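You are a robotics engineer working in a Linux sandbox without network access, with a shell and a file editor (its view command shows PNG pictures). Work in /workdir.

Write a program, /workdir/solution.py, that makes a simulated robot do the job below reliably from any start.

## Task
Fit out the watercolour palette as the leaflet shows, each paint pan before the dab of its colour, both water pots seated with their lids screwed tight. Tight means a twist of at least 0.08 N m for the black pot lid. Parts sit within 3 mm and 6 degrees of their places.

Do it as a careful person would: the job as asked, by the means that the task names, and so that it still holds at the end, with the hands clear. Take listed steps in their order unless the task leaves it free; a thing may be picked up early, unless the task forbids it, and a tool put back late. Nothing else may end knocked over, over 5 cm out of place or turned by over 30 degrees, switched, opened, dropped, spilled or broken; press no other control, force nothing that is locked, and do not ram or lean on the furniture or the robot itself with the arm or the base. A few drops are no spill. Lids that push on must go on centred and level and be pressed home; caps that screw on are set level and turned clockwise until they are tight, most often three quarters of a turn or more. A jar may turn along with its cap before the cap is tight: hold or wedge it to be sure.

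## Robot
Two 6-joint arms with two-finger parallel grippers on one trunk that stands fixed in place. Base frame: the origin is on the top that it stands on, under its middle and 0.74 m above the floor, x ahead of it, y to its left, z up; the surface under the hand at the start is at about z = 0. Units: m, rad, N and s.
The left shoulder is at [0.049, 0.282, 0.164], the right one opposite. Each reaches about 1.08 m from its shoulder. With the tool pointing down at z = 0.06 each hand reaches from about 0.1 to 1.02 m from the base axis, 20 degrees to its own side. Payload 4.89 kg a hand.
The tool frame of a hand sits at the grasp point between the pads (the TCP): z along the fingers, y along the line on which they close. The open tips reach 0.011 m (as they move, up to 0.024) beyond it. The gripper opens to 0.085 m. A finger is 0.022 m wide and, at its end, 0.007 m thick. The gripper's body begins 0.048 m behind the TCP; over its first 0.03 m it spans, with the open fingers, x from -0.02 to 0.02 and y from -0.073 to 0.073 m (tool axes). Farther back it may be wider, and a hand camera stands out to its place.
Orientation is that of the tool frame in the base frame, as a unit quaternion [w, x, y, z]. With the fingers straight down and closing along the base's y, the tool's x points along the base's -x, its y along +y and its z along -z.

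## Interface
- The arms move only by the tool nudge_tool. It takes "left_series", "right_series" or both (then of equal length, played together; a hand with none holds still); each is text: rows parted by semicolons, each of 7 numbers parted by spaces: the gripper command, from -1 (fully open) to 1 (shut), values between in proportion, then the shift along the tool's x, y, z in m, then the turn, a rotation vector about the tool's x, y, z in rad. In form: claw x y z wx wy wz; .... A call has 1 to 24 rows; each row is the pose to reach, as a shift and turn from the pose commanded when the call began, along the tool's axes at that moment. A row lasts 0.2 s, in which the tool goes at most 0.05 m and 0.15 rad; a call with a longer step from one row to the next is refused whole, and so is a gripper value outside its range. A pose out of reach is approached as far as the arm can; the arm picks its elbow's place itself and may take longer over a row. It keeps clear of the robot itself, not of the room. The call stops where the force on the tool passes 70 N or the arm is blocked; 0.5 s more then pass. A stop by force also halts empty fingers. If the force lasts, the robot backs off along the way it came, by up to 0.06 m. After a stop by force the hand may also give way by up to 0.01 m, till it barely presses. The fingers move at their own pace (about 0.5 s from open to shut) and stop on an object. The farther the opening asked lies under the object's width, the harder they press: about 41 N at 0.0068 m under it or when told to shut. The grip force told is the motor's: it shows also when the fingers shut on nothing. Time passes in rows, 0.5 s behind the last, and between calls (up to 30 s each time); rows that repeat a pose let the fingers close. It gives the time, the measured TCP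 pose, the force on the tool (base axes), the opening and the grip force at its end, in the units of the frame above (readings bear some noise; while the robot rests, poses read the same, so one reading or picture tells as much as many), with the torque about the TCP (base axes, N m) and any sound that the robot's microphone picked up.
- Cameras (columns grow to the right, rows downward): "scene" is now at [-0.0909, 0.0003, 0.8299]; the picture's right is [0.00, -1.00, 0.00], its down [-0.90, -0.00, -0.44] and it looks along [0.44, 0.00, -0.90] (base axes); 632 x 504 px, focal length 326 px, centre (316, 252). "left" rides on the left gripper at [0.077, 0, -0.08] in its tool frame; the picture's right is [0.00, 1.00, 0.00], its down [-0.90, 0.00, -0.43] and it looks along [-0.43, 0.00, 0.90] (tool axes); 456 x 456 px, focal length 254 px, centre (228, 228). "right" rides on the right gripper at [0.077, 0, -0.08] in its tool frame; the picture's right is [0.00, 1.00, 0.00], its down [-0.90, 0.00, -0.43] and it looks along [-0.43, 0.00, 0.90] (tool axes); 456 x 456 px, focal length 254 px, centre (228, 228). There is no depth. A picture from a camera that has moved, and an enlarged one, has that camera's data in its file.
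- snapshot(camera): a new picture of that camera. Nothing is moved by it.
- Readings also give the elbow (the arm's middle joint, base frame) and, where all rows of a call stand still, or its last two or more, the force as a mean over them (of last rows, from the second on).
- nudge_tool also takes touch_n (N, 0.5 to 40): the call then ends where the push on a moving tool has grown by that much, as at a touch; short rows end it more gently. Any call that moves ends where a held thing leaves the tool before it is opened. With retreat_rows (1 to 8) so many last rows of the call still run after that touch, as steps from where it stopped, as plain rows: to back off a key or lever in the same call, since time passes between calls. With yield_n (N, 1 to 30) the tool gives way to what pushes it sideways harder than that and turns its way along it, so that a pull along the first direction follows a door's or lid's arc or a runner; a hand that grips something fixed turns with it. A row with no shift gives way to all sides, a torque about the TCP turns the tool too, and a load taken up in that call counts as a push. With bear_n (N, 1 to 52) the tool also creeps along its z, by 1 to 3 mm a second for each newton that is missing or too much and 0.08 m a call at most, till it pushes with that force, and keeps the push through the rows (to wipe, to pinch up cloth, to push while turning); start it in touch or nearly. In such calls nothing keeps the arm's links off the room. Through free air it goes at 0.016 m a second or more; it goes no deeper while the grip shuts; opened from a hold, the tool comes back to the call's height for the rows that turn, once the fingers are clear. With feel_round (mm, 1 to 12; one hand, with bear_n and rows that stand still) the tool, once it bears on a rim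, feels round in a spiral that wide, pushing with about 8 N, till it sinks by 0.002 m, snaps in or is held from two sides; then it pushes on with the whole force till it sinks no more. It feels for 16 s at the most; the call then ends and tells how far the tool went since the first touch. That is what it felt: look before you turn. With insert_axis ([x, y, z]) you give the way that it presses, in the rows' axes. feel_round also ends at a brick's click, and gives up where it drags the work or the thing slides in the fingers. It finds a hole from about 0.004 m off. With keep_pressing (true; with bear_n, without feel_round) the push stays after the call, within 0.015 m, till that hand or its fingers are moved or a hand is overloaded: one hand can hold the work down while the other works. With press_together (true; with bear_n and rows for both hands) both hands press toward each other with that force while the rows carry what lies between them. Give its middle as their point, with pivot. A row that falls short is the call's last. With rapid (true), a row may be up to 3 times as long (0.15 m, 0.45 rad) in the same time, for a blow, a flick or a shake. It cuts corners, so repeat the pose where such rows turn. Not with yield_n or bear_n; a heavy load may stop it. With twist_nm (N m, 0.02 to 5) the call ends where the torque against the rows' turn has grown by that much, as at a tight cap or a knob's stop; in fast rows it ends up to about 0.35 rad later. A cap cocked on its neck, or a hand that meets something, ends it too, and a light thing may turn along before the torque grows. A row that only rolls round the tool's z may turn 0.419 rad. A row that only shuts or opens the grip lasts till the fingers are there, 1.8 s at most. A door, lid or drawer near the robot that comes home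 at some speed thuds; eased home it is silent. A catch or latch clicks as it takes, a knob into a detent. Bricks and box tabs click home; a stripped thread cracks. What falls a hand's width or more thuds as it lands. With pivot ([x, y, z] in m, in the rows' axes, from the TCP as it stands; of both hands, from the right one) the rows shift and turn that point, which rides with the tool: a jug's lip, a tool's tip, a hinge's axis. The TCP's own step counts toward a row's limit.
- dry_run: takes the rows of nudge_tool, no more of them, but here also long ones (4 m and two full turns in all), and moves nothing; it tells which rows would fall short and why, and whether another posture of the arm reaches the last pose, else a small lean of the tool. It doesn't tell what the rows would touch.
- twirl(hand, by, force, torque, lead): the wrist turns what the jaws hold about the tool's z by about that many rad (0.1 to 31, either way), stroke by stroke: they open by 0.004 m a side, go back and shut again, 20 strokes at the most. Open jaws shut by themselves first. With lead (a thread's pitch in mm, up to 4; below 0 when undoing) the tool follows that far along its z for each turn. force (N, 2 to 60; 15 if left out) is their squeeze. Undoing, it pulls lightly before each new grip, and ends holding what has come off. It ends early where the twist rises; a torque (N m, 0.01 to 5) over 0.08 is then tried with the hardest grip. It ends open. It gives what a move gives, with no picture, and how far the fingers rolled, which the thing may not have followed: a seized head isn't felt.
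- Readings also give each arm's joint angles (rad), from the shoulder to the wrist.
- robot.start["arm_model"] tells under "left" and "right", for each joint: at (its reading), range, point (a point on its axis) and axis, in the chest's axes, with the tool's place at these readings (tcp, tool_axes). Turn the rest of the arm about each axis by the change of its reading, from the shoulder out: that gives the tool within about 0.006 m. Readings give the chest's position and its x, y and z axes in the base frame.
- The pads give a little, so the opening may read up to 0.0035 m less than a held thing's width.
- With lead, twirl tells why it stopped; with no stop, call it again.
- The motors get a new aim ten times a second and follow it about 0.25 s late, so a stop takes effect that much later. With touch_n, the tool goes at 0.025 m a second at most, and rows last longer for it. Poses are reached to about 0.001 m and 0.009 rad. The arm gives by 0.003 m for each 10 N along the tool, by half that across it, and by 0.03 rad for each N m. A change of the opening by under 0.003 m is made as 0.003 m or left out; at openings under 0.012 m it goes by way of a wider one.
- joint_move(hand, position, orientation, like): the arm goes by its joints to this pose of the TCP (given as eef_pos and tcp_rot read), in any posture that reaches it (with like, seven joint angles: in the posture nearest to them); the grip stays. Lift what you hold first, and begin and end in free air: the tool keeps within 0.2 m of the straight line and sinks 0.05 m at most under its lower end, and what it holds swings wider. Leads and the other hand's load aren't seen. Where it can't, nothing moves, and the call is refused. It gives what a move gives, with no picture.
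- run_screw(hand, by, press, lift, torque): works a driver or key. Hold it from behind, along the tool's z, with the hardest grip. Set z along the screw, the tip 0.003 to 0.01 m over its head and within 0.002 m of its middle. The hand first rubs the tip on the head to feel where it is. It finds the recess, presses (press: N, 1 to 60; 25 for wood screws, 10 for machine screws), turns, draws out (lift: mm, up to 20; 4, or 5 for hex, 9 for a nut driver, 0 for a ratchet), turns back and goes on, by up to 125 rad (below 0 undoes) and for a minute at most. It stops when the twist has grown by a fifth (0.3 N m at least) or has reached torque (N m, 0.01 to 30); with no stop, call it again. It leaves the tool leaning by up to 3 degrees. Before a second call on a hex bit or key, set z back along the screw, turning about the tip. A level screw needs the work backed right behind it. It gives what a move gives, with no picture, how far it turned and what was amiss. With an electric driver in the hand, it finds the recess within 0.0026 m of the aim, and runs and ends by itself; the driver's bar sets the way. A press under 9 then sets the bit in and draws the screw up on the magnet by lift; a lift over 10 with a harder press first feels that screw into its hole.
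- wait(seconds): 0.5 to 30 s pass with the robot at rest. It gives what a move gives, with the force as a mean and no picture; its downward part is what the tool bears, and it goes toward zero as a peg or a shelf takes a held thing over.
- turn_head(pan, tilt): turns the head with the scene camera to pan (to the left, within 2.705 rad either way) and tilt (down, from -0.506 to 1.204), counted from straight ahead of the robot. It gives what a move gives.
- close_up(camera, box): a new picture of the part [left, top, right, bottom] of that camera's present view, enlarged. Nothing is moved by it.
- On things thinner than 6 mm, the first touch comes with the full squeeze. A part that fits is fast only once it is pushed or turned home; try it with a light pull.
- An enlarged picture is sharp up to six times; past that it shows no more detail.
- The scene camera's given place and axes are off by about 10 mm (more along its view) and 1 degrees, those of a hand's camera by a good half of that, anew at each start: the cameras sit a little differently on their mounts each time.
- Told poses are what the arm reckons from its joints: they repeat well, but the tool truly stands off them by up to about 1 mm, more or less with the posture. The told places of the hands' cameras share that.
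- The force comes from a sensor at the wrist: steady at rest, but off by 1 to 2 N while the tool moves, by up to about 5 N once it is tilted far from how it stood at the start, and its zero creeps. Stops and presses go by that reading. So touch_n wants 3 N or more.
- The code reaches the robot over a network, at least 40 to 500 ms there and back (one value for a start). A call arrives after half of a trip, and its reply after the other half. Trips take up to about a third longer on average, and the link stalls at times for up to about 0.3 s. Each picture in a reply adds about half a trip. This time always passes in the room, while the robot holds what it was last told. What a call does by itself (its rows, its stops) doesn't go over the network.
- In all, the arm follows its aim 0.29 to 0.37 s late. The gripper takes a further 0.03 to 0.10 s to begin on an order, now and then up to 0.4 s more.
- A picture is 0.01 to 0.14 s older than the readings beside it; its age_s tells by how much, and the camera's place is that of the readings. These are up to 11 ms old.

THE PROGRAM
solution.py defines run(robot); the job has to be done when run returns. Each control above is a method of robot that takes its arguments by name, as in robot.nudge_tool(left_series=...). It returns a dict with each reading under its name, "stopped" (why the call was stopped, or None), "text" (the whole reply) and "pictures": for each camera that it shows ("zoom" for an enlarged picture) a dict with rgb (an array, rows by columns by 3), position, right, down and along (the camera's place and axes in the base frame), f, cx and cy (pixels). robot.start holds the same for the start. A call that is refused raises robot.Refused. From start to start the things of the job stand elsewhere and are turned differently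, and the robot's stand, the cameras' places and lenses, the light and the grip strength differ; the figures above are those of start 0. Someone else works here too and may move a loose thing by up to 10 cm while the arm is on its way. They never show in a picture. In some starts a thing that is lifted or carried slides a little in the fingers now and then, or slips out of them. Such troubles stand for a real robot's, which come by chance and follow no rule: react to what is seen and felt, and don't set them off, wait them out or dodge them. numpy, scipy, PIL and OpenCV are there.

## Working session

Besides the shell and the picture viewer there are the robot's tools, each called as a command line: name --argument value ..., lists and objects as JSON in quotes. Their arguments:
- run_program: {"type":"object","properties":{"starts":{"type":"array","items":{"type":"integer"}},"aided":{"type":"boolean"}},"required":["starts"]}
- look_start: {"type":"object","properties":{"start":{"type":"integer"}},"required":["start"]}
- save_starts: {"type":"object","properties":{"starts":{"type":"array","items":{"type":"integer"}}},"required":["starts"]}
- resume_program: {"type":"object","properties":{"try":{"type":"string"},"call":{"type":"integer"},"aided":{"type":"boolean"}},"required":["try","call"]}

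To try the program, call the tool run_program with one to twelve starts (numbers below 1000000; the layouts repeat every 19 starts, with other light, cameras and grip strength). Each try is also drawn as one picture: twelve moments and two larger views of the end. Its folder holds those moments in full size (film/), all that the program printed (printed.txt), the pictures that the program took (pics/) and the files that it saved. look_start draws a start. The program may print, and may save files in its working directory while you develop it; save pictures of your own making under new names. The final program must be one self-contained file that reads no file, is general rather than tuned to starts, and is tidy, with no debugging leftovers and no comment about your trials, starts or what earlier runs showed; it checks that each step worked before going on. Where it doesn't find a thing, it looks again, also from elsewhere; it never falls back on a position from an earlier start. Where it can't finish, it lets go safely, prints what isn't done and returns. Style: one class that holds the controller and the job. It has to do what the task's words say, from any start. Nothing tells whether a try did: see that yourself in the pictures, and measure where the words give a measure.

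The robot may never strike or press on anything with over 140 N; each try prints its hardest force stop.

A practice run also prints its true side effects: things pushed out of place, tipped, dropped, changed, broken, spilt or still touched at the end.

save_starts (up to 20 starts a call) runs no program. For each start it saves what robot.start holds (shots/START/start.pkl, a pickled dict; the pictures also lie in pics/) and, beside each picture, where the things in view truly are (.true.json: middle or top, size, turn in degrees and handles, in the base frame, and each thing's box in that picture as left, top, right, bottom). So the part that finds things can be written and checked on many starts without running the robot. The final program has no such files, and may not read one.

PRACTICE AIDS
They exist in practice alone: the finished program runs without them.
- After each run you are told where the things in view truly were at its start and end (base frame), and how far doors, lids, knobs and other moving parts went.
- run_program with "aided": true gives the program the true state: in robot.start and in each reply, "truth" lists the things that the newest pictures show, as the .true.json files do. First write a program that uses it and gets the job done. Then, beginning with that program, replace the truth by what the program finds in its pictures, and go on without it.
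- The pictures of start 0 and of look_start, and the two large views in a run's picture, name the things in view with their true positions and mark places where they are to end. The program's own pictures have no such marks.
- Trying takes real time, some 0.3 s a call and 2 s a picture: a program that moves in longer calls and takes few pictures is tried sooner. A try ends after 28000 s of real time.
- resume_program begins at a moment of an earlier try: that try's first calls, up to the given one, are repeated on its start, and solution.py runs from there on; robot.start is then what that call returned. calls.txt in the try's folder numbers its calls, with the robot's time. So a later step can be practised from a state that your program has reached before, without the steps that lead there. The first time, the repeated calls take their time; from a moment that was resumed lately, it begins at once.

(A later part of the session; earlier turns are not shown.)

run_program --starts '[125,127,130,131,132,133,134,135,136,137]' --aided true

```text
start 125: the program ran to its end; ended at 1042 s after 728 calls; force stops 0; side effects: none; picture: runs/027_start125/film.png
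truly, at the start (base frame, m): studio palette middle [0.256, -0.023, 0.018], turned -87.0 degrees; yellow paint pan middle [0.455, 0.409, 0.017], turned 35.0 degrees; orange paint pan middle [0.432, 0.161, 0.015], turned 36.0 degrees; red paint pan middle [0.451, 0.243, 0.017], turned 168.0 degrees; pink paint pan middle [0.292, 0.216, 0.017], turned 59.0 degrees; purple paint pan middle [0.231, 0.325, 0.017], turned 110.0 degrees; teal paint pan middle [0.515, 0.309, 0.013], turned -126.0 degrees; green paint pan middle [0.383, 0.437, 0.013], turned -138.0 degrees; beige paint pan middle [0.401, 0.341, 0.017], turned 86.0 degrees; brown paint pan middle [0.316, 0.167, 0.017], turned 88.0 degrees; grey paint pan middle [0.35, 0.359, 0.017], turned 149.0 degrees; black paint pan middle [0.281, 0.36, 0.017], turned -41.0 degrees; square water pot middle [0.477, -0.228, 0.028], turned 87.0 degrees; white mixing dish middle [0.505, -0.392, 0.018], turned 35.0 degrees; square water pot middle [0.447, -0.303, 0.028], turned 64.0 degrees; white mixing dish middle [0.36, -0.443, 0.018], turned 33.0 degrees
truly, at the end (base frame, m): studio palette middle [0.255, -0.022, 0.018], turned -87.0 degrees; yellow paint pan middle [0.32, 0.109, 0.023], turned -87.0 degrees; orange paint pan middle [0.322, 0.076, 0.023], turned -87.0 degrees; red paint pan middle [0.324, 0.044, 0.023], turned 93.0 degrees; pink paint pan middle [0.326, 0.011, 0.023], turned -87.0 degrees; purple paint pan middle [0.327, -0.022, 0.023], turned 93.0 degrees; blue paint pan middle [0.329, -0.056, 0.023], turned -87.0 degrees; teal paint pan middle [0.26, 0.106, 0.023], turned 93.0 degrees; green paint pan middle [0.262, 0.074, 0.023], turned 93.0 degrees; beige paint pan middle [0.264, 0.041,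 0.023], turned -87.0 degrees; brown paint pan middle [0.266, 0.007, 0.023], turned 93.0 degrees; grey paint pan middle [0.267, -0.026, 0.023], turned 93.0 degrees; black paint pan middle [0.269, -0.058, 0.023], turned -87.0 degrees; square water pot middle [0.335, -0.13, 0.03], turned 2.0 degrees; white mixing dish middle [0.189, -0.136, 0.024], turned 98.0 degrees; square water pot middle [0.265, -0.134, 0.03], turned 92.0 degrees
tries [2, 2, 2, 2, 4, 3, 2, 2, 2, 2, 2, 2, 3, 2, 2, 2, 2, 2, 2, 2]
The palette is fitted out.
cpu 47

start 127: the program ran to its end; ended at 1154 s after 740 calls; force stops 0; side effects: none; picture: runs/027_start127/film.png
truly, at the start (base frame, m): studio palette middle [0.379, -0.02, 0.018], turned 88.0 degrees; yellow paint pan middle [0.369, 0.262, 0.017], turned 168.0 degrees; orange paint pan middle [0.487, 0.178, 0.017], turned 121.0 degrees; red paint pan middle [0.398, 0.435, 0.008], turned -97.0 degrees; pink paint pan middle [0.502, 0.291, 0.017], turned -43.0 degrees; purple paint pan middle [0.373, 0.348, 0.017], turned 134.0 degrees; blue paint pan middle [0.318, 0.212, 0.017], turned 123.0 degrees; teal paint pan middle [0.209, 0.434, 0.008], turned -83.0 degrees; green paint pan middle [0.224, 0.384, 0.017], turned -84.0 degrees; beige paint pan middle [0.454, 0.244, 0.017], turned 109.0 degrees; brown paint pan middle [0.499, 0.401, 0.017], turned 139.0 degrees; grey paint pan middle [0.447, 0.305, 0.017], turned 131.0 degrees; black paint pan middle [0.379, 0.205, 0.017], turned 74.0 degrees; square water pot middle [0.465, -0.265, 0.028], turned 61.0 degrees; white mixing dish middle [0.441, -0.461, 0.018], turned -77.0 degrees; square water pot middle [0.312, -0.4, 0.028], turned -179.0 degrees
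truly, at the end (base frame, m): studio palette middle [0.377, -0.02, 0.018], turned 87.0 degrees; yellow paint pan middle [0.299, -0.145, 0.023], turned 87.0 degrees; orange paint pan middle [0.301, -0.112, 0.023], turned 87.0 degrees; red paint pan middle [0.303, -0.079, 0.023], turned 87.0 degrees; pink paint pan middle [0.304, -0.046, 0.023], turned -93.0 degrees; purple paint pan middle [0.306, -0.013, 0.023], turned 87.0 degrees; blue paint pan middle [0.307, 0.02, 0.023], turned 87.0 degrees; teal paint pan middle [0.359, -0.147, 0.023], turned 87.0 degrees; green paint pan middle [0.361, -0.114, 0.023], turned 87.0 degrees; beige paint pan middle [0.363, -0.081, 0.023], turned 87.0 degrees; brown paint pan middle [0.364, -0.048, 0.023], turned 87.0 degrees; grey paint pan middle [0.366, -0.016, 0.023], turned 87.0 degrees; black paint pan middle [0.367, 0.017, 0.023], turned -93.0 degrees; square water pot middle [0.309, 0.096, 0.03], turned 176.0 degrees; white mixing dish middle [0.451, 0.021, 0.024], turned 2.0 degrees; square water pot middle [0.379, 0.092, 0.03], turned -94.0 degrees
tries [2, 2, 2, 2, 2, 2, 3, 3, 2, 2, 2, 2, 2, 2, 2, 2, 2, 6, 2, 2]
The palette is fitted out.
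cpu 44

start 130: the program ran to its end; ended at 872 s after 714 calls; force stops 0; side effects: none; picture: runs/027_start130/film.png
truly, at the start (base frame, m): studio palette middle [0.301, 0.087, 0.018], turned -90.0 degrees; yellow paint pan middle [0.426, 0.462, 0.017], turned 176.0 degrees; orange paint pan middle [0.491, 0.272, 0.017], turned -22.0 degrees; red paint pan middle [0.469, 0.483, 0.017], turned 171.0 degrees; pink paint pan middle [0.396, 0.325, 0.017], turned -49.0 degrees; purple paint pan middle [0.245, 0.311, 0.017], turned -129.0 degrees; teal paint pan middle [0.302, 0.468, 0.017], turned -180.0 degrees; green paint pan middle [0.488, 0.386, 0.017], turned 0.0 degrees; beige paint pan middle [0.411, 0.529, 0.016], turned -155.0 degrees; grey paint pan middle [0.218, 0.266, 0.017], turned 109.0 degrees; black paint pan middle [0.293, 0.541, 0.008], turned -91.0 degrees; square water pot middle [0.42, -0.266, 0.028], turned -61.0 degrees; white mixing dish middle [0.294, -0.362, 0.018], turned 165.0 degrees; square water pot middle [0.138, -0.284, 0.025], turned 141.0 degrees; white mixing dish middle [0.443, -0.188, 0.018], turned 42.0 degrees; red watercolour brush middle [0.198, -0.221, 0.023], turned -99.0 degrees
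truly, at the end (base frame, m): studio palette middle [0.301, 0.087, 0.018], turned -90.0 degrees; yellow paint pan middle [0.372, 0.215, 0.023], turned 91.0 degrees; orange paint pan middle [0.372, 0.182, 0.023], turned -90.0 degrees; red paint pan middle [0.372, 0.149, 0.023], turned 90.0 degrees; pink paint pan middle [0.372, 0.116, 0.023], turned -90.0 degrees; purple paint pan middle [0.373, 0.083, 0.023], turned -90.0 degrees; blue paint pan middle [0.373, 0.05, 0.023], turned 91.0 degrees; teal paint pan middle [0.312, 0.215, 0.023], turned 90.0 degrees; green paint pan middle [0.312, 0.182, 0.023], turned -90.0 degrees; beige paint pan middle [0.312, 0.149, 0.023], turned 90.0 degrees; brown paint pan middle [0.312, 0.116, 0.023], turned 90.0 degrees; grey paint pan middle [0.312, 0.083, 0.023], turned 90.0 degrees; black paint pan middle [0.313, 0.05, 0.023], turned 90.0 degrees; square water pot middle [0.376, -0.025, 0.03], turned -91.0 degrees; white mixing dish middle [0.229, -0.024, 0.024], turned -136.0 degrees; square water pot middle [0.306, -0.025, 0.03], turned 90.0 degrees
tries [2, 2, 2, 2, 2, 3, 2, 2, 2, 3, 2, 2, 2, 3, 2, 2, 2, 2, 2, 2]
The palette is fitted out.
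cpu 49

start 131: the program ran to its end; ended at 923 s after 707 calls; force stops 0; side effects: none; picture: runs/027_start131/film.png
truly, at the start (base frame, m): studio palette middle [0.325, 0.005, 0.018], turned -2.0 degrees; yellow paint pan middle [0.388, 0.244, 0.017], turned -98.0 degrees; orange paint pan middle [0.325, 0.195, 0.017], turned -151.0 degrees; red paint pan middle [0.278, 0.441, 0.011], turned 68.0 degrees; pink paint pan middle [0.214, 0.421, 0.017], turned -89.0 degrees; purple paint pan middle [0.44, 0.413, 0.015], turned 129.0 degrees; blue paint pan middle [0.243, 0.245, 0.017], turned -175.0 degrees; teal paint pan middle [0.268, 0.342, 0.017], turned -77.0 degrees; green paint pan middle [0.203, 0.176, 0.017], turned 179.0 degrees; beige paint pan middle [0.395, 0.322, 0.017], turned 114.0 degrees; brown paint pan middle [0.331, 0.265, 0.017], turned 54.0 degrees; grey paint pan middle [0.491, 0.411, 0.015], turned -14.0 degrees; black paint pan middle [0.243, 0.168, 0.017], turned -163.0 degrees; square water pot middle [0.431, -0.364, 0.028], turned 6.0 degrees; white mixing dish middle [0.438, -0.439, 0.018], turned 25.0 degrees; square water pot middle [0.376, -0.32, 0.028], turned -14.0 degrees
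truly, at the end (base frame, m): studio palette middle [0.324, 0.005, 0.018], turned -2.0 degrees; yellow paint pan middle [0.199, 0.081, 0.023], turned 178.0 degrees; orange paint pan middle [0.232, 0.08, 0.023], turned 178.0 degrees; red paint pan middle [0.265, 0.079, 0.023], turned -2.0 degrees; pink paint pan middle [0.298, 0.078, 0.023], turned 178.0 degrees; purple paint pan middle [0.331, 0.076, 0.023], turned -2.0 degrees; blue paint pan middle [0.364, 0.076, 0.023], turned 178.0 degrees; teal paint pan middle [0.197, 0.021, 0.023], turned -2.0 degrees; green paint pan middle [0.23, 0.02, 0.023], turned 178.0 degrees; beige paint pan middle [0.263, 0.019, 0.023], turned 178.0 degrees; brown paint pan middle [0.296, 0.018, 0.023], turned -2.0 degrees; grey paint pan middle [0.329, 0.017, 0.023], turned -2.0 degrees; black paint pan middle [0.361, 0.016, 0.023], turned 178.0 degrees; square water pot middle [0.436, 0.005, 0.03], turned -3.0 degrees; white mixing dish middle [0.367, -0.068, 0.024], turned 81.0 degrees; square water pot middle [0.439, 0.075, 0.03], turned -3.0 degrees
tries [3, 2, 2, 3, 2, 2, 2, 2, 2, 2, 2, 2, 2, 3, 2, 2, 2, 2, 2, 2]
The palette is fitted out.
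cpu 46

start 132: the program ran to its end; ended at 909 s after 678 calls; force stops 0; side effects: none; picture: runs/027_start132/film.png
truly, at the start (base frame, m): studio palette middle [0.25, 0.066, 0.018], turned -170.0 degrees; yellow paint pan middle [0.373, 0.451, 0.017], turned -1.0 degrees; orange paint pan middle [0.212, 0.26, 0.013], turned -62.0 degrees; red paint pan middle [0.479, 0.53, 0.017], turned -121.0 degrees; pink paint pan middle [0.368, 0.371, 0.017], turned -66.0 degrees; green paint pan middle [0.476, 0.369, 0.017], turned 136.0 degrees; beige paint pan middle [0.491, 0.427, 0.017], turned 40.0 degrees; black paint pan middle [0.485, 0.307, 0.017], turned -72.0 degrees; square water pot middle [0.426, -0.257, 0.028], turned 52.0 degrees; white mixing dish middle [0.471, -0.322, 0.018], turned 67.0 degrees; square water pot middle [0.284, -0.178, 0.028], turned -9.0 degrees; white mixing dish middle [0.332, -0.337, 0.018], turned 19.0 degrees; red watercolour brush middle [0.206, -0.296, 0.023], turned -70.0 degrees; blue watercolour brush middle [0.258, -0.293, 0.023], turned -70.0 degrees; black pot lid middle [0.328, -0.228, 0.016], turned 91.0 degrees; black pot lid middle [0.222, -0.191, 0.016], turned 116.0 degrees
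truly, at the end (base frame, m): studio palette middle [0.248, 0.066, 0.018], turned -170.0 degrees; yellow paint pan middle [0.386, 0.017, 0.023], turned 10.0 degrees; orange paint pan middle [0.354, 0.011, 0.023], turned 10.0 degrees; red paint pan middle [0.321, 0.006, 0.023], turned -170.0 degrees; pink paint pan middle [0.289, 0.0, 0.023], turned 10.0 degrees; purple paint pan middle [0.256, -0.006, 0.023], turned 10.0 degrees; blue paint pan middle [0.224, -0.011, 0.023], turned 10.0 degrees; teal paint pan middle [0.376, 0.077, 0.023], turned 10.0 degrees; green paint pan middle [0.344, 0.07, 0.023], turned -170.0 degrees; beige paint pan middle [0.311, 0.065, 0.023], turned 10.0 degrees; brown paint pan middle [0.279, 0.059, 0.023], turned 10.0 degrees; grey paint pan middle [0.246, 0.053, 0.023], turned -170.0 degrees; black paint pan middle [0.214, 0.048, 0.023], turned 10.0 degrees; white mixing dish middle [0.127, 0.119, 0.024], turned 140.0 degrees; square water pot middle [0.15, -0.026, 0.03], turned 99.0 degrees; white mixing dish middle [0.192, 0.129, 0.024], turned 86.0 degrees
tries [2, 2, 2, 4, 2, 2, 2, 2, 2, 2, 2, 2, 2, 2, 2, 2, 2, 2, 2, 2]
The palette is fitted out.
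cpu 58

start 133: the program ran to its end; ended at 908 s after 727 calls; force stops 0; side effects: none; picture: runs/027_start133/film.png
truly, at the start (base frame, m): studio palette middle [0.296, -0.021, 0.018], turned -174.0 degrees; yellow paint pan middle [0.353, 0.374, 0.017], turned -118.0 degrees; orange paint pan middle [0.455, 0.185, 0.017], turned 30.0 degrees; red paint pan middle [0.281, 0.209, 0.017], turned 8.0 degrees; pink paint pan middle [0.425, 0.276, 0.017], turned 28.0 degrees; purple paint pan middle [0.246, 0.387, 0.017], turned -178.0 degrees; blue paint pan middle [0.331, 0.221, 0.017], turned 43.0 degrees; teal paint pan middle [0.391, 0.204, 0.017], turned -132.0 degrees; green paint pan middle [0.194, 0.221, 0.017], turned -22.0 degrees; beige paint pan middle [0.513, 0.404, 0.011], turned 23.0 degrees; brown paint pan middle [0.357, 0.424, 0.017], turned -111.0 degrees; grey paint pan middle [0.199, 0.316, 0.017], turned -105.0 degrees; square water pot middle [0.474, -0.238, 0.028], turned -103.0 degrees; white mixing dish middle [0.49, -0.45, 0.018], turned -117.0 degrees; square water pot middle [0.473, -0.311, 0.028], turned 56.0 degrees; white mixing dish middle [0.365, -0.453, 0.018], turned -170.0 degrees
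truly, at the end (base frame, m): studio palette middle [0.297, -0.021, 0.018], turned -174.0 degrees; yellow paint pan middle [0.431, -0.081, 0.023], turned -174.0 degrees; orange paint pan middle [0.398, -0.084, 0.023], turned 6.0 degrees; red paint pan middle [0.365, -0.087, 0.023], turned 5.0 degrees; pink paint pan middle [0.333, -0.09, 0.023], turned 6.0 degrees; purple paint pan middle [0.3, -0.093, 0.023], turned 5.0 degrees; blue paint pan middle [0.267, -0.097, 0.023], turned 5.0 degrees; teal paint pan middle [0.425, -0.021, 0.023], turned -174.0 degrees; green paint pan middle [0.392, -0.024, 0.023], turned 6.0 degrees; beige paint pan middle [0.36, -0.027, 0.023], turned -175.0 degrees; brown paint pan middle [0.326, -0.031, 0.023], turned -174.0 degrees; grey paint pan middle [0.293, -0.033, 0.023], turned 6.0 degrees; black paint pan middle [0.261, -0.037, 0.023], turned 5.0 degrees; square water pot middle [0.192, -0.106, 0.03], turned -85.0 degrees; white mixing dish middle [0.18, 0.04, 0.024], turned -21.0 degrees; white mixing dish middle [0.246, 0.047, 0.024], turned -97.0 degrees
tries [3, 2, 2, 2, 2, 2, 2, 2, 2, 2, 3, 4, 2, 2, 2, 2, 2, 2, 2, 2]
The palette is fitted out.
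cpu 46

start 134: the program ran to its end; ended at 1018 s after 698 calls; force stops 0; side effects: none; picture: runs/027_start134/film.png
truly, at the start (base frame, m): studio palette middle [0.318, -0.015, 0.018], turned -90.0 degrees; yellow paint pan middle [0.49, 0.411, 0.017], turned -97.0 degrees; orange paint pan middle [0.406, 0.144, 0.011], turned 149.0 degrees; red paint pan middle [0.238, 0.424, 0.017], turned 76.0 degrees; pink paint pan middle [0.449, 0.358, 0.017], turned 175.0 degrees; purple paint pan middle [0.355, 0.357, 0.017], turned -120.0 degrees; blue paint pan middle [0.435, 0.229, 0.017], turned -177.0 degrees; teal paint pan middle [0.209, 0.167, 0.017], turned 57.0 degrees; green paint pan middle [0.395, 0.273, 0.017], turned -101.0 degrees; beige paint pan middle [0.31, 0.422, 0.017], turned -161.0 degrees; brown paint pan middle [0.427, 0.435, 0.012], turned 91.0 degrees; grey paint pan middle [0.276, 0.166, 0.017], turned -100.0 degrees; black paint pan middle [0.269, 0.229, 0.017], turned 166.0 degrees; square water pot middle [0.416, -0.236, 0.028], turned -73.0 degrees; white mixing dish middle [0.498, -0.399, 0.015], turned -71.0 degrees; square water pot middle [0.455, -0.314, 0.028], turned -18.0 degrees
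truly, at the end (base frame, m): studio palette middle [0.318, -0.015, 0.018], turned -90.0 degrees; yellow paint pan middle [0.391, 0.113, 0.023], turned 90.0 degrees; orange paint pan middle [0.391, 0.08, 0.023], turned 90.0 degrees; red paint pan middle [0.391, 0.047, 0.023], turned 90.0 degrees; pink paint pan middle [0.391, 0.014, 0.023], turned 90.0 degrees; purple paint pan middle [0.39, -0.019, 0.023], turned 90.0 degrees; blue paint pan middle [0.39, -0.052, 0.023], turned 90.0 degrees; teal paint pan middle [0.33, 0.113, 0.023], turned 90.0 degrees; green paint pan middle [0.331, 0.08, 0.023], turned 90.0 degrees; beige paint pan middle [0.33, 0.047, 0.023], turned 90.0 degrees; brown paint pan middle [0.33, 0.014, 0.023], turned -90.0 degrees; grey paint pan middle [0.33, -0.019, 0.023], turned -90.0 degrees; black paint pan middle [0.33, -0.052, 0.023], turned 90.0 degrees; square water pot middle [0.392, -0.127, 0.03], turned -91.0 degrees; white mixing dish middle [0.246, -0.124, 0.024], turned -7.0 degrees; square water pot middle [0.322, -0.127, 0.03], turned -1.0 degrees
tries [4, 2, 3, 2, 2, 2, 2, 2, 2, 2, 2, 2, 2, 2, 2, 2, 2, 2, 2, 2]
The palette is fitted out.
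cpu 55

start 135: the program ran to its end; ended at 1202 s after 732 calls; force stops 0; side effects: none; picture: runs/027_start135/film.png
truly, at the start (base frame, m): studio palette middle [0.366, -0.023, 0.018], turned -94.0 degrees; yellow paint pan middle [0.459, 0.407, 0.017], turned 44.0 degrees; orange paint pan middle [0.439, 0.212, 0.017], turned -79.0 degrees; red paint pan middle [0.373, 0.434, 0.013], turned 120.0 degrees; pink paint pan middle [0.491, 0.23, 0.017], turned -141.0 degrees; purple paint pan middle [0.355, 0.344, 0.017], turned 163.0 degrees; blue paint pan middle [0.286, 0.274, 0.017], turned -116.0 degrees; teal paint pan middle [0.512, 0.383, 0.014], turned -49.0 degrees; green paint pan middle [0.303, 0.373, 0.017], turned -22.0 degrees; beige paint pan middle [0.492, 0.312, 0.017], turned -34.0 degrees; brown paint pan middle [0.206, 0.321, 0.017], turned 149.0 degrees; grey paint pan middle [0.254, 0.142, 0.011], turned -35.0 degrees; black paint pan middle [0.226, 0.266, 0.017], turned 23.0 degrees; square water pot middle [0.407, -0.223, 0.028], turned 92.0 degrees; white mixing dish middle [0.452, -0.465, 0.017], turned -20.0 degrees; square water pot middle [0.414, -0.387, 0.028], turned -65.0 degrees
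truly, at the end (base frame, m): studio palette middle [0.366, -0.023, 0.018], turned -94.0 degrees; yellow paint pan middle [0.446, 0.1, 0.023], turned -94.0 degrees; orange paint pan middle [0.444, 0.067, 0.023], turned -94.0 degrees; red paint pan middle [0.441, 0.035, 0.023], turned -94.0 degrees; pink paint pan middle [0.44, 0.002, 0.023], turned 86.0 degrees; purple paint pan middle [0.437, -0.032, 0.023], turned 86.0 degrees; blue paint pan middle [0.435, -0.064, 0.023], turned 86.0 degrees; teal paint pan middle [0.386, 0.104, 0.023], turned -94.0 degrees; green paint pan middle [0.384, 0.072, 0.023], turned -94.0 degrees; beige paint pan middle [0.381, 0.038, 0.023], turned -94.0 degrees; brown paint pan middle [0.379, 0.005, 0.023], turned 86.0 degrees; grey paint pan middle [0.377, -0.028, 0.023], turned -94.0 degrees; black paint pan middle [0.375, -0.06, 0.023], turned -94.0 degrees; square water pot middle [0.432, -0.139, 0.03], turned 85.0 degrees; white mixing dish middle [0.286, -0.127, 0.024], turned 94.0 degrees; square water pot middle [0.362, -0.135, 0.03], turned -94.0 degrees
tries [3, 2, 2, 2, 2, 2, 2, 2, 2, 3, 2, 2, 3, 2, 2, 2, 2, 2, 2, 2]
The palette is fitted out.
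cpu 50

start 136: the program ran to its end; ended at 1140 s after 748 calls; force stops 0; side effects: none; picture: runs/027_start136/film.png
truly, at the start (base frame, m): studio palette middle [0.358, 0.022, 0.018], turned -179.0 degrees; yellow paint pan middle [0.449, 0.433, 0.014], turned -19.0 degrees; orange paint pan middle [0.327, 0.222, 0.017], turned 39.0 degrees; red paint pan middle [0.192, 0.223, 0.012], turned 5.0 degrees; pink paint pan middle [0.321, 0.366, 0.017], turned 146.0 degrees; purple paint pan middle [0.407, 0.363, 0.017], turned 93.0 degrees; blue paint pan middle [0.344, 0.438, 0.011], turned -84.0 degrees; teal paint pan middle [0.517, 0.306, 0.011], turned -9.0 degrees; beige paint pan middle [0.331, 0.281, 0.017], turned 48.0 degrees; brown paint pan middle [0.357, 0.168, 0.017], turned -128.0 degrees; grey paint pan middle [0.472, 0.367, 0.017], turned -90.0 degrees; black paint pan middle [0.251, 0.269, 0.017], turned 83.0 degrees; square water pot middle [0.428, -0.236, 0.028], turned -80.0 degrees; white mixing dish middle [0.488, -0.421, 0.015], turned -100.0 degrees; square water pot middle [0.367, -0.313, 0.028], turned 75.0 degrees; white mixing dish middle [0.356, -0.459, 0.016], turned 68.0 degrees
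truly, at the end (base frame, m): studio palette middle [0.358, 0.021, 0.018], turned -179.0 degrees; yellow paint pan middle [0.487, -0.049, 0.023], turned 1.0 degrees; orange paint pan middle [0.454, -0.05, 0.023], turned 0.0 degrees; red paint pan middle [0.421, -0.05, 0.023], turned 1.0 degrees; pink paint pan middle [0.388, -0.05, 0.023], turned -180.0 degrees; purple paint pan middle [0.355, -0.051, 0.023], turned 0.0 degrees; blue paint pan middle [0.322, -0.051, 0.023], turned -179.0 degrees; teal paint pan middle [0.486, 0.01, 0.023], turned 1.0 degrees; green paint pan middle [0.453, 0.01, 0.023], turned 1.0 degrees; beige paint pan middle [0.421, 0.01, 0.023], turned 1.0 degrees; brown paint pan middle [0.387, 0.01, 0.023], turned -179.0 degrees; grey paint pan middle [0.354, 0.01, 0.023], turned -180.0 degrees; black paint pan middle [0.321, 0.009, 0.023], turned -179.0 degrees; square water pot middle [0.247, -0.054, 0.03], turned -90.0 degrees; white mixing dish middle [0.314, 0.093, 0.024], turned -41.0 degrees; square water pot middle [0.246, 0.016, 0.03], turned 180.0 degrees
tries [2, 2, 4, 2, 2, 2, 2, 4, 2, 2, 2, 3, 2, 2, 2, 2, 2, 2, 2, 2]
The palette is fitted out.
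cpu 52

start 137: the program ran to its end; ended at 1099 s after 799 calls; force stops 0; side effects: none; picture: runs/027_start137/film.png
truly, at the start (base frame, m): studio palette middle [0.326, -0.018, 0.018], turned -89.0 degrees; yellow paint pan middle [0.311, 0.194, 0.017], turned -81.0 degrees; orange paint pan middle [0.48, 0.382, 0.017], turned 134.0 degrees; red paint pan middle [0.214, 0.175, 0.017], turned 32.0 degrees; pink paint pan middle [0.379, 0.318, 0.017], turned -105.0 degrees; purple paint pan middle [0.298, 0.423, 0.017], turned -94.0 degrees; blue paint pan middle [0.449, 0.284, 0.017], turned 91.0 degrees; teal paint pan middle [0.315, 0.317, 0.017], turned 168.0 degrees; green paint pan middle [0.433, 0.166, 0.017], turned 81.0 degrees; beige paint pan middle [0.381, 0.268, 0.017], turned 106.0 degrees; brown paint pan middle [0.426, 0.356, 0.017], turned -18.0 degrees; grey paint pan middle [0.194, 0.377, 0.013], turned -142.0 degrees; black paint pan middle [0.37, 0.168, 0.017], turned -70.0 degrees; square water pot middle [0.294, -0.226, 0.028], turned -132.0 degrees; white mixing dish middle [0.505, -0.42, 0.018], turned 147.0 degrees; square water pot middle [0.488, -0.314, 0.028], turned -76.0 degrees
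truly, at the end (base frame, m): studio palette middle [0.32, -0.019, 0.018], turned -89.0 degrees; yellow paint pan middle [0.389, 0.111, 0.023], turned -89.0 degrees; orange paint pan middle [0.389, 0.078, 0.023], turned 91.0 degrees; red paint pan middle [0.39, 0.045, 0.023], turned -89.0 degrees; pink paint pan middle [0.391, 0.012, 0.023], turned 91.0 degrees; purple paint pan middle [0.392, -0.021, 0.023], turned 91.0 degrees; blue paint pan middle [0.393, -0.054, 0.023], turned 91.0 degrees; teal paint pan middle [0.329, 0.11, 0.023], turned 91.0 degrees; green paint pan middle [0.33, 0.076, 0.023], turned 91.0 degrees; beige paint pan middle [0.33, 0.043, 0.023], turned 92.0 degrees; brown paint pan middle [0.331, 0.01, 0.023], turned -89.0 degrees; grey paint pan middle [0.332, -0.023, 0.023], turned 91.0 degrees; black paint pan middle [0.333, -0.056, 0.023], turned -89.0 degrees; square water pot middle [0.397, -0.129, 0.03], turned -179.0 degrees; white mixing dish middle [0.25, -0.13, 0.024], turned -143.0 degrees; square water pot middle [0.326, -0.131, 0.03], turned -89.0 degrees
tries [2, 2, 2, 2, 3, 2, 2, 2, 2, 2, 3, 2, 2, 2, 2, 2, 2, 2, 2, 2]
The palette is fitted out.
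cpu 321
```

```bash
cd /workdir && export OMP_NUM_THREADS=1 OPENBLAS_NUM_THREADS=1 && ls runs | tail -15 && python dev/chk.py runs/027_* 2>&1 | tail -60
```

```text
026_start125
026_start126
026_start127
026_start128
026_start129
027_start125
027_start127
027_start130
027_start131
027_start132
027_start133
027_start134
027_start135
027_start136
027_start137
027_start125 pans 1.0 tilt 0 pal 1 l0.6/1 l0.1/1 b0.7/0 b1.0/0 d0.8/0 d0.6/0 maxtries 4 {'again': 1, 'go': 3}
027_start127 pans 1.5 tilt 0 pal 2 l0.8/1 l1.1/1 b1.5/0 b0.5/0 d0.8/0 d1.0/0 maxtries 6 {'FEEL': 4, 'press': 3}
027_start130 pans 1.1 tilt 0 pal 0 l0.6/1 l1.0/1 b0.8/0 b0.8/0 d1.4/0 d1.2/0 maxtries 3 {'holds': 1, 'go': 2, 'STOP': 1}
027_start131 pans 1.1 tilt 0 pal 1 l0.3/2 l0.6/2 b0.7/0 b0.7/0 d1.0/0 d0.7/0 maxtries 3 {'FEEL': 1, 'again': 1, 'go': 1}
027_start132 pans 0.9 tilt 0 pal 2 l0.1/1 l0.1/1 b0.4/0 b0.6/0 d1.3/0 d1.3/0 maxtries 4 {'FEEL': 2, 'press': 1, 'go': 1}
027_start133 pans 2.0 tilt 0 pal 1 l0.6/1 l0.3/1 b0.8/0 b0.7/0 d1.7/0 d1.5/0 maxtries 4 {'go': 1}
027_start134 pans 1.1 tilt 0 pal 0 l0.1/1 l0.2/1 b0.5/0 b0.8/0 d0.9/0 d1.0/0 maxtries 4 {}
027_start135 pans 1.7 tilt 0 pal 0 l0.3/1 l0.3/1 b0.3/0 b0.5/0 d1.3/1 d1.2/1 maxtries 3 {'again': 1}
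027_start136 pans 1.3 tilt 0 pal 1 l0.5/1 l0.5/1 b1.5/0 b0.9/0 d1.0/0 d0.9/0 maxtries 4 {'FEEL': 2, 'press': 1, 'holds': 2, 'again': 1, 'go': 2, 'STOP': 1}
027_start137 pans 1.6 tilt 0 pal 6 l1.1/1 l0.8/1 b0.6/0 b0.7/1 d0.7/0 d0.9/0 maxtries 3 {'FEEL': 9, 'go': 1}
```

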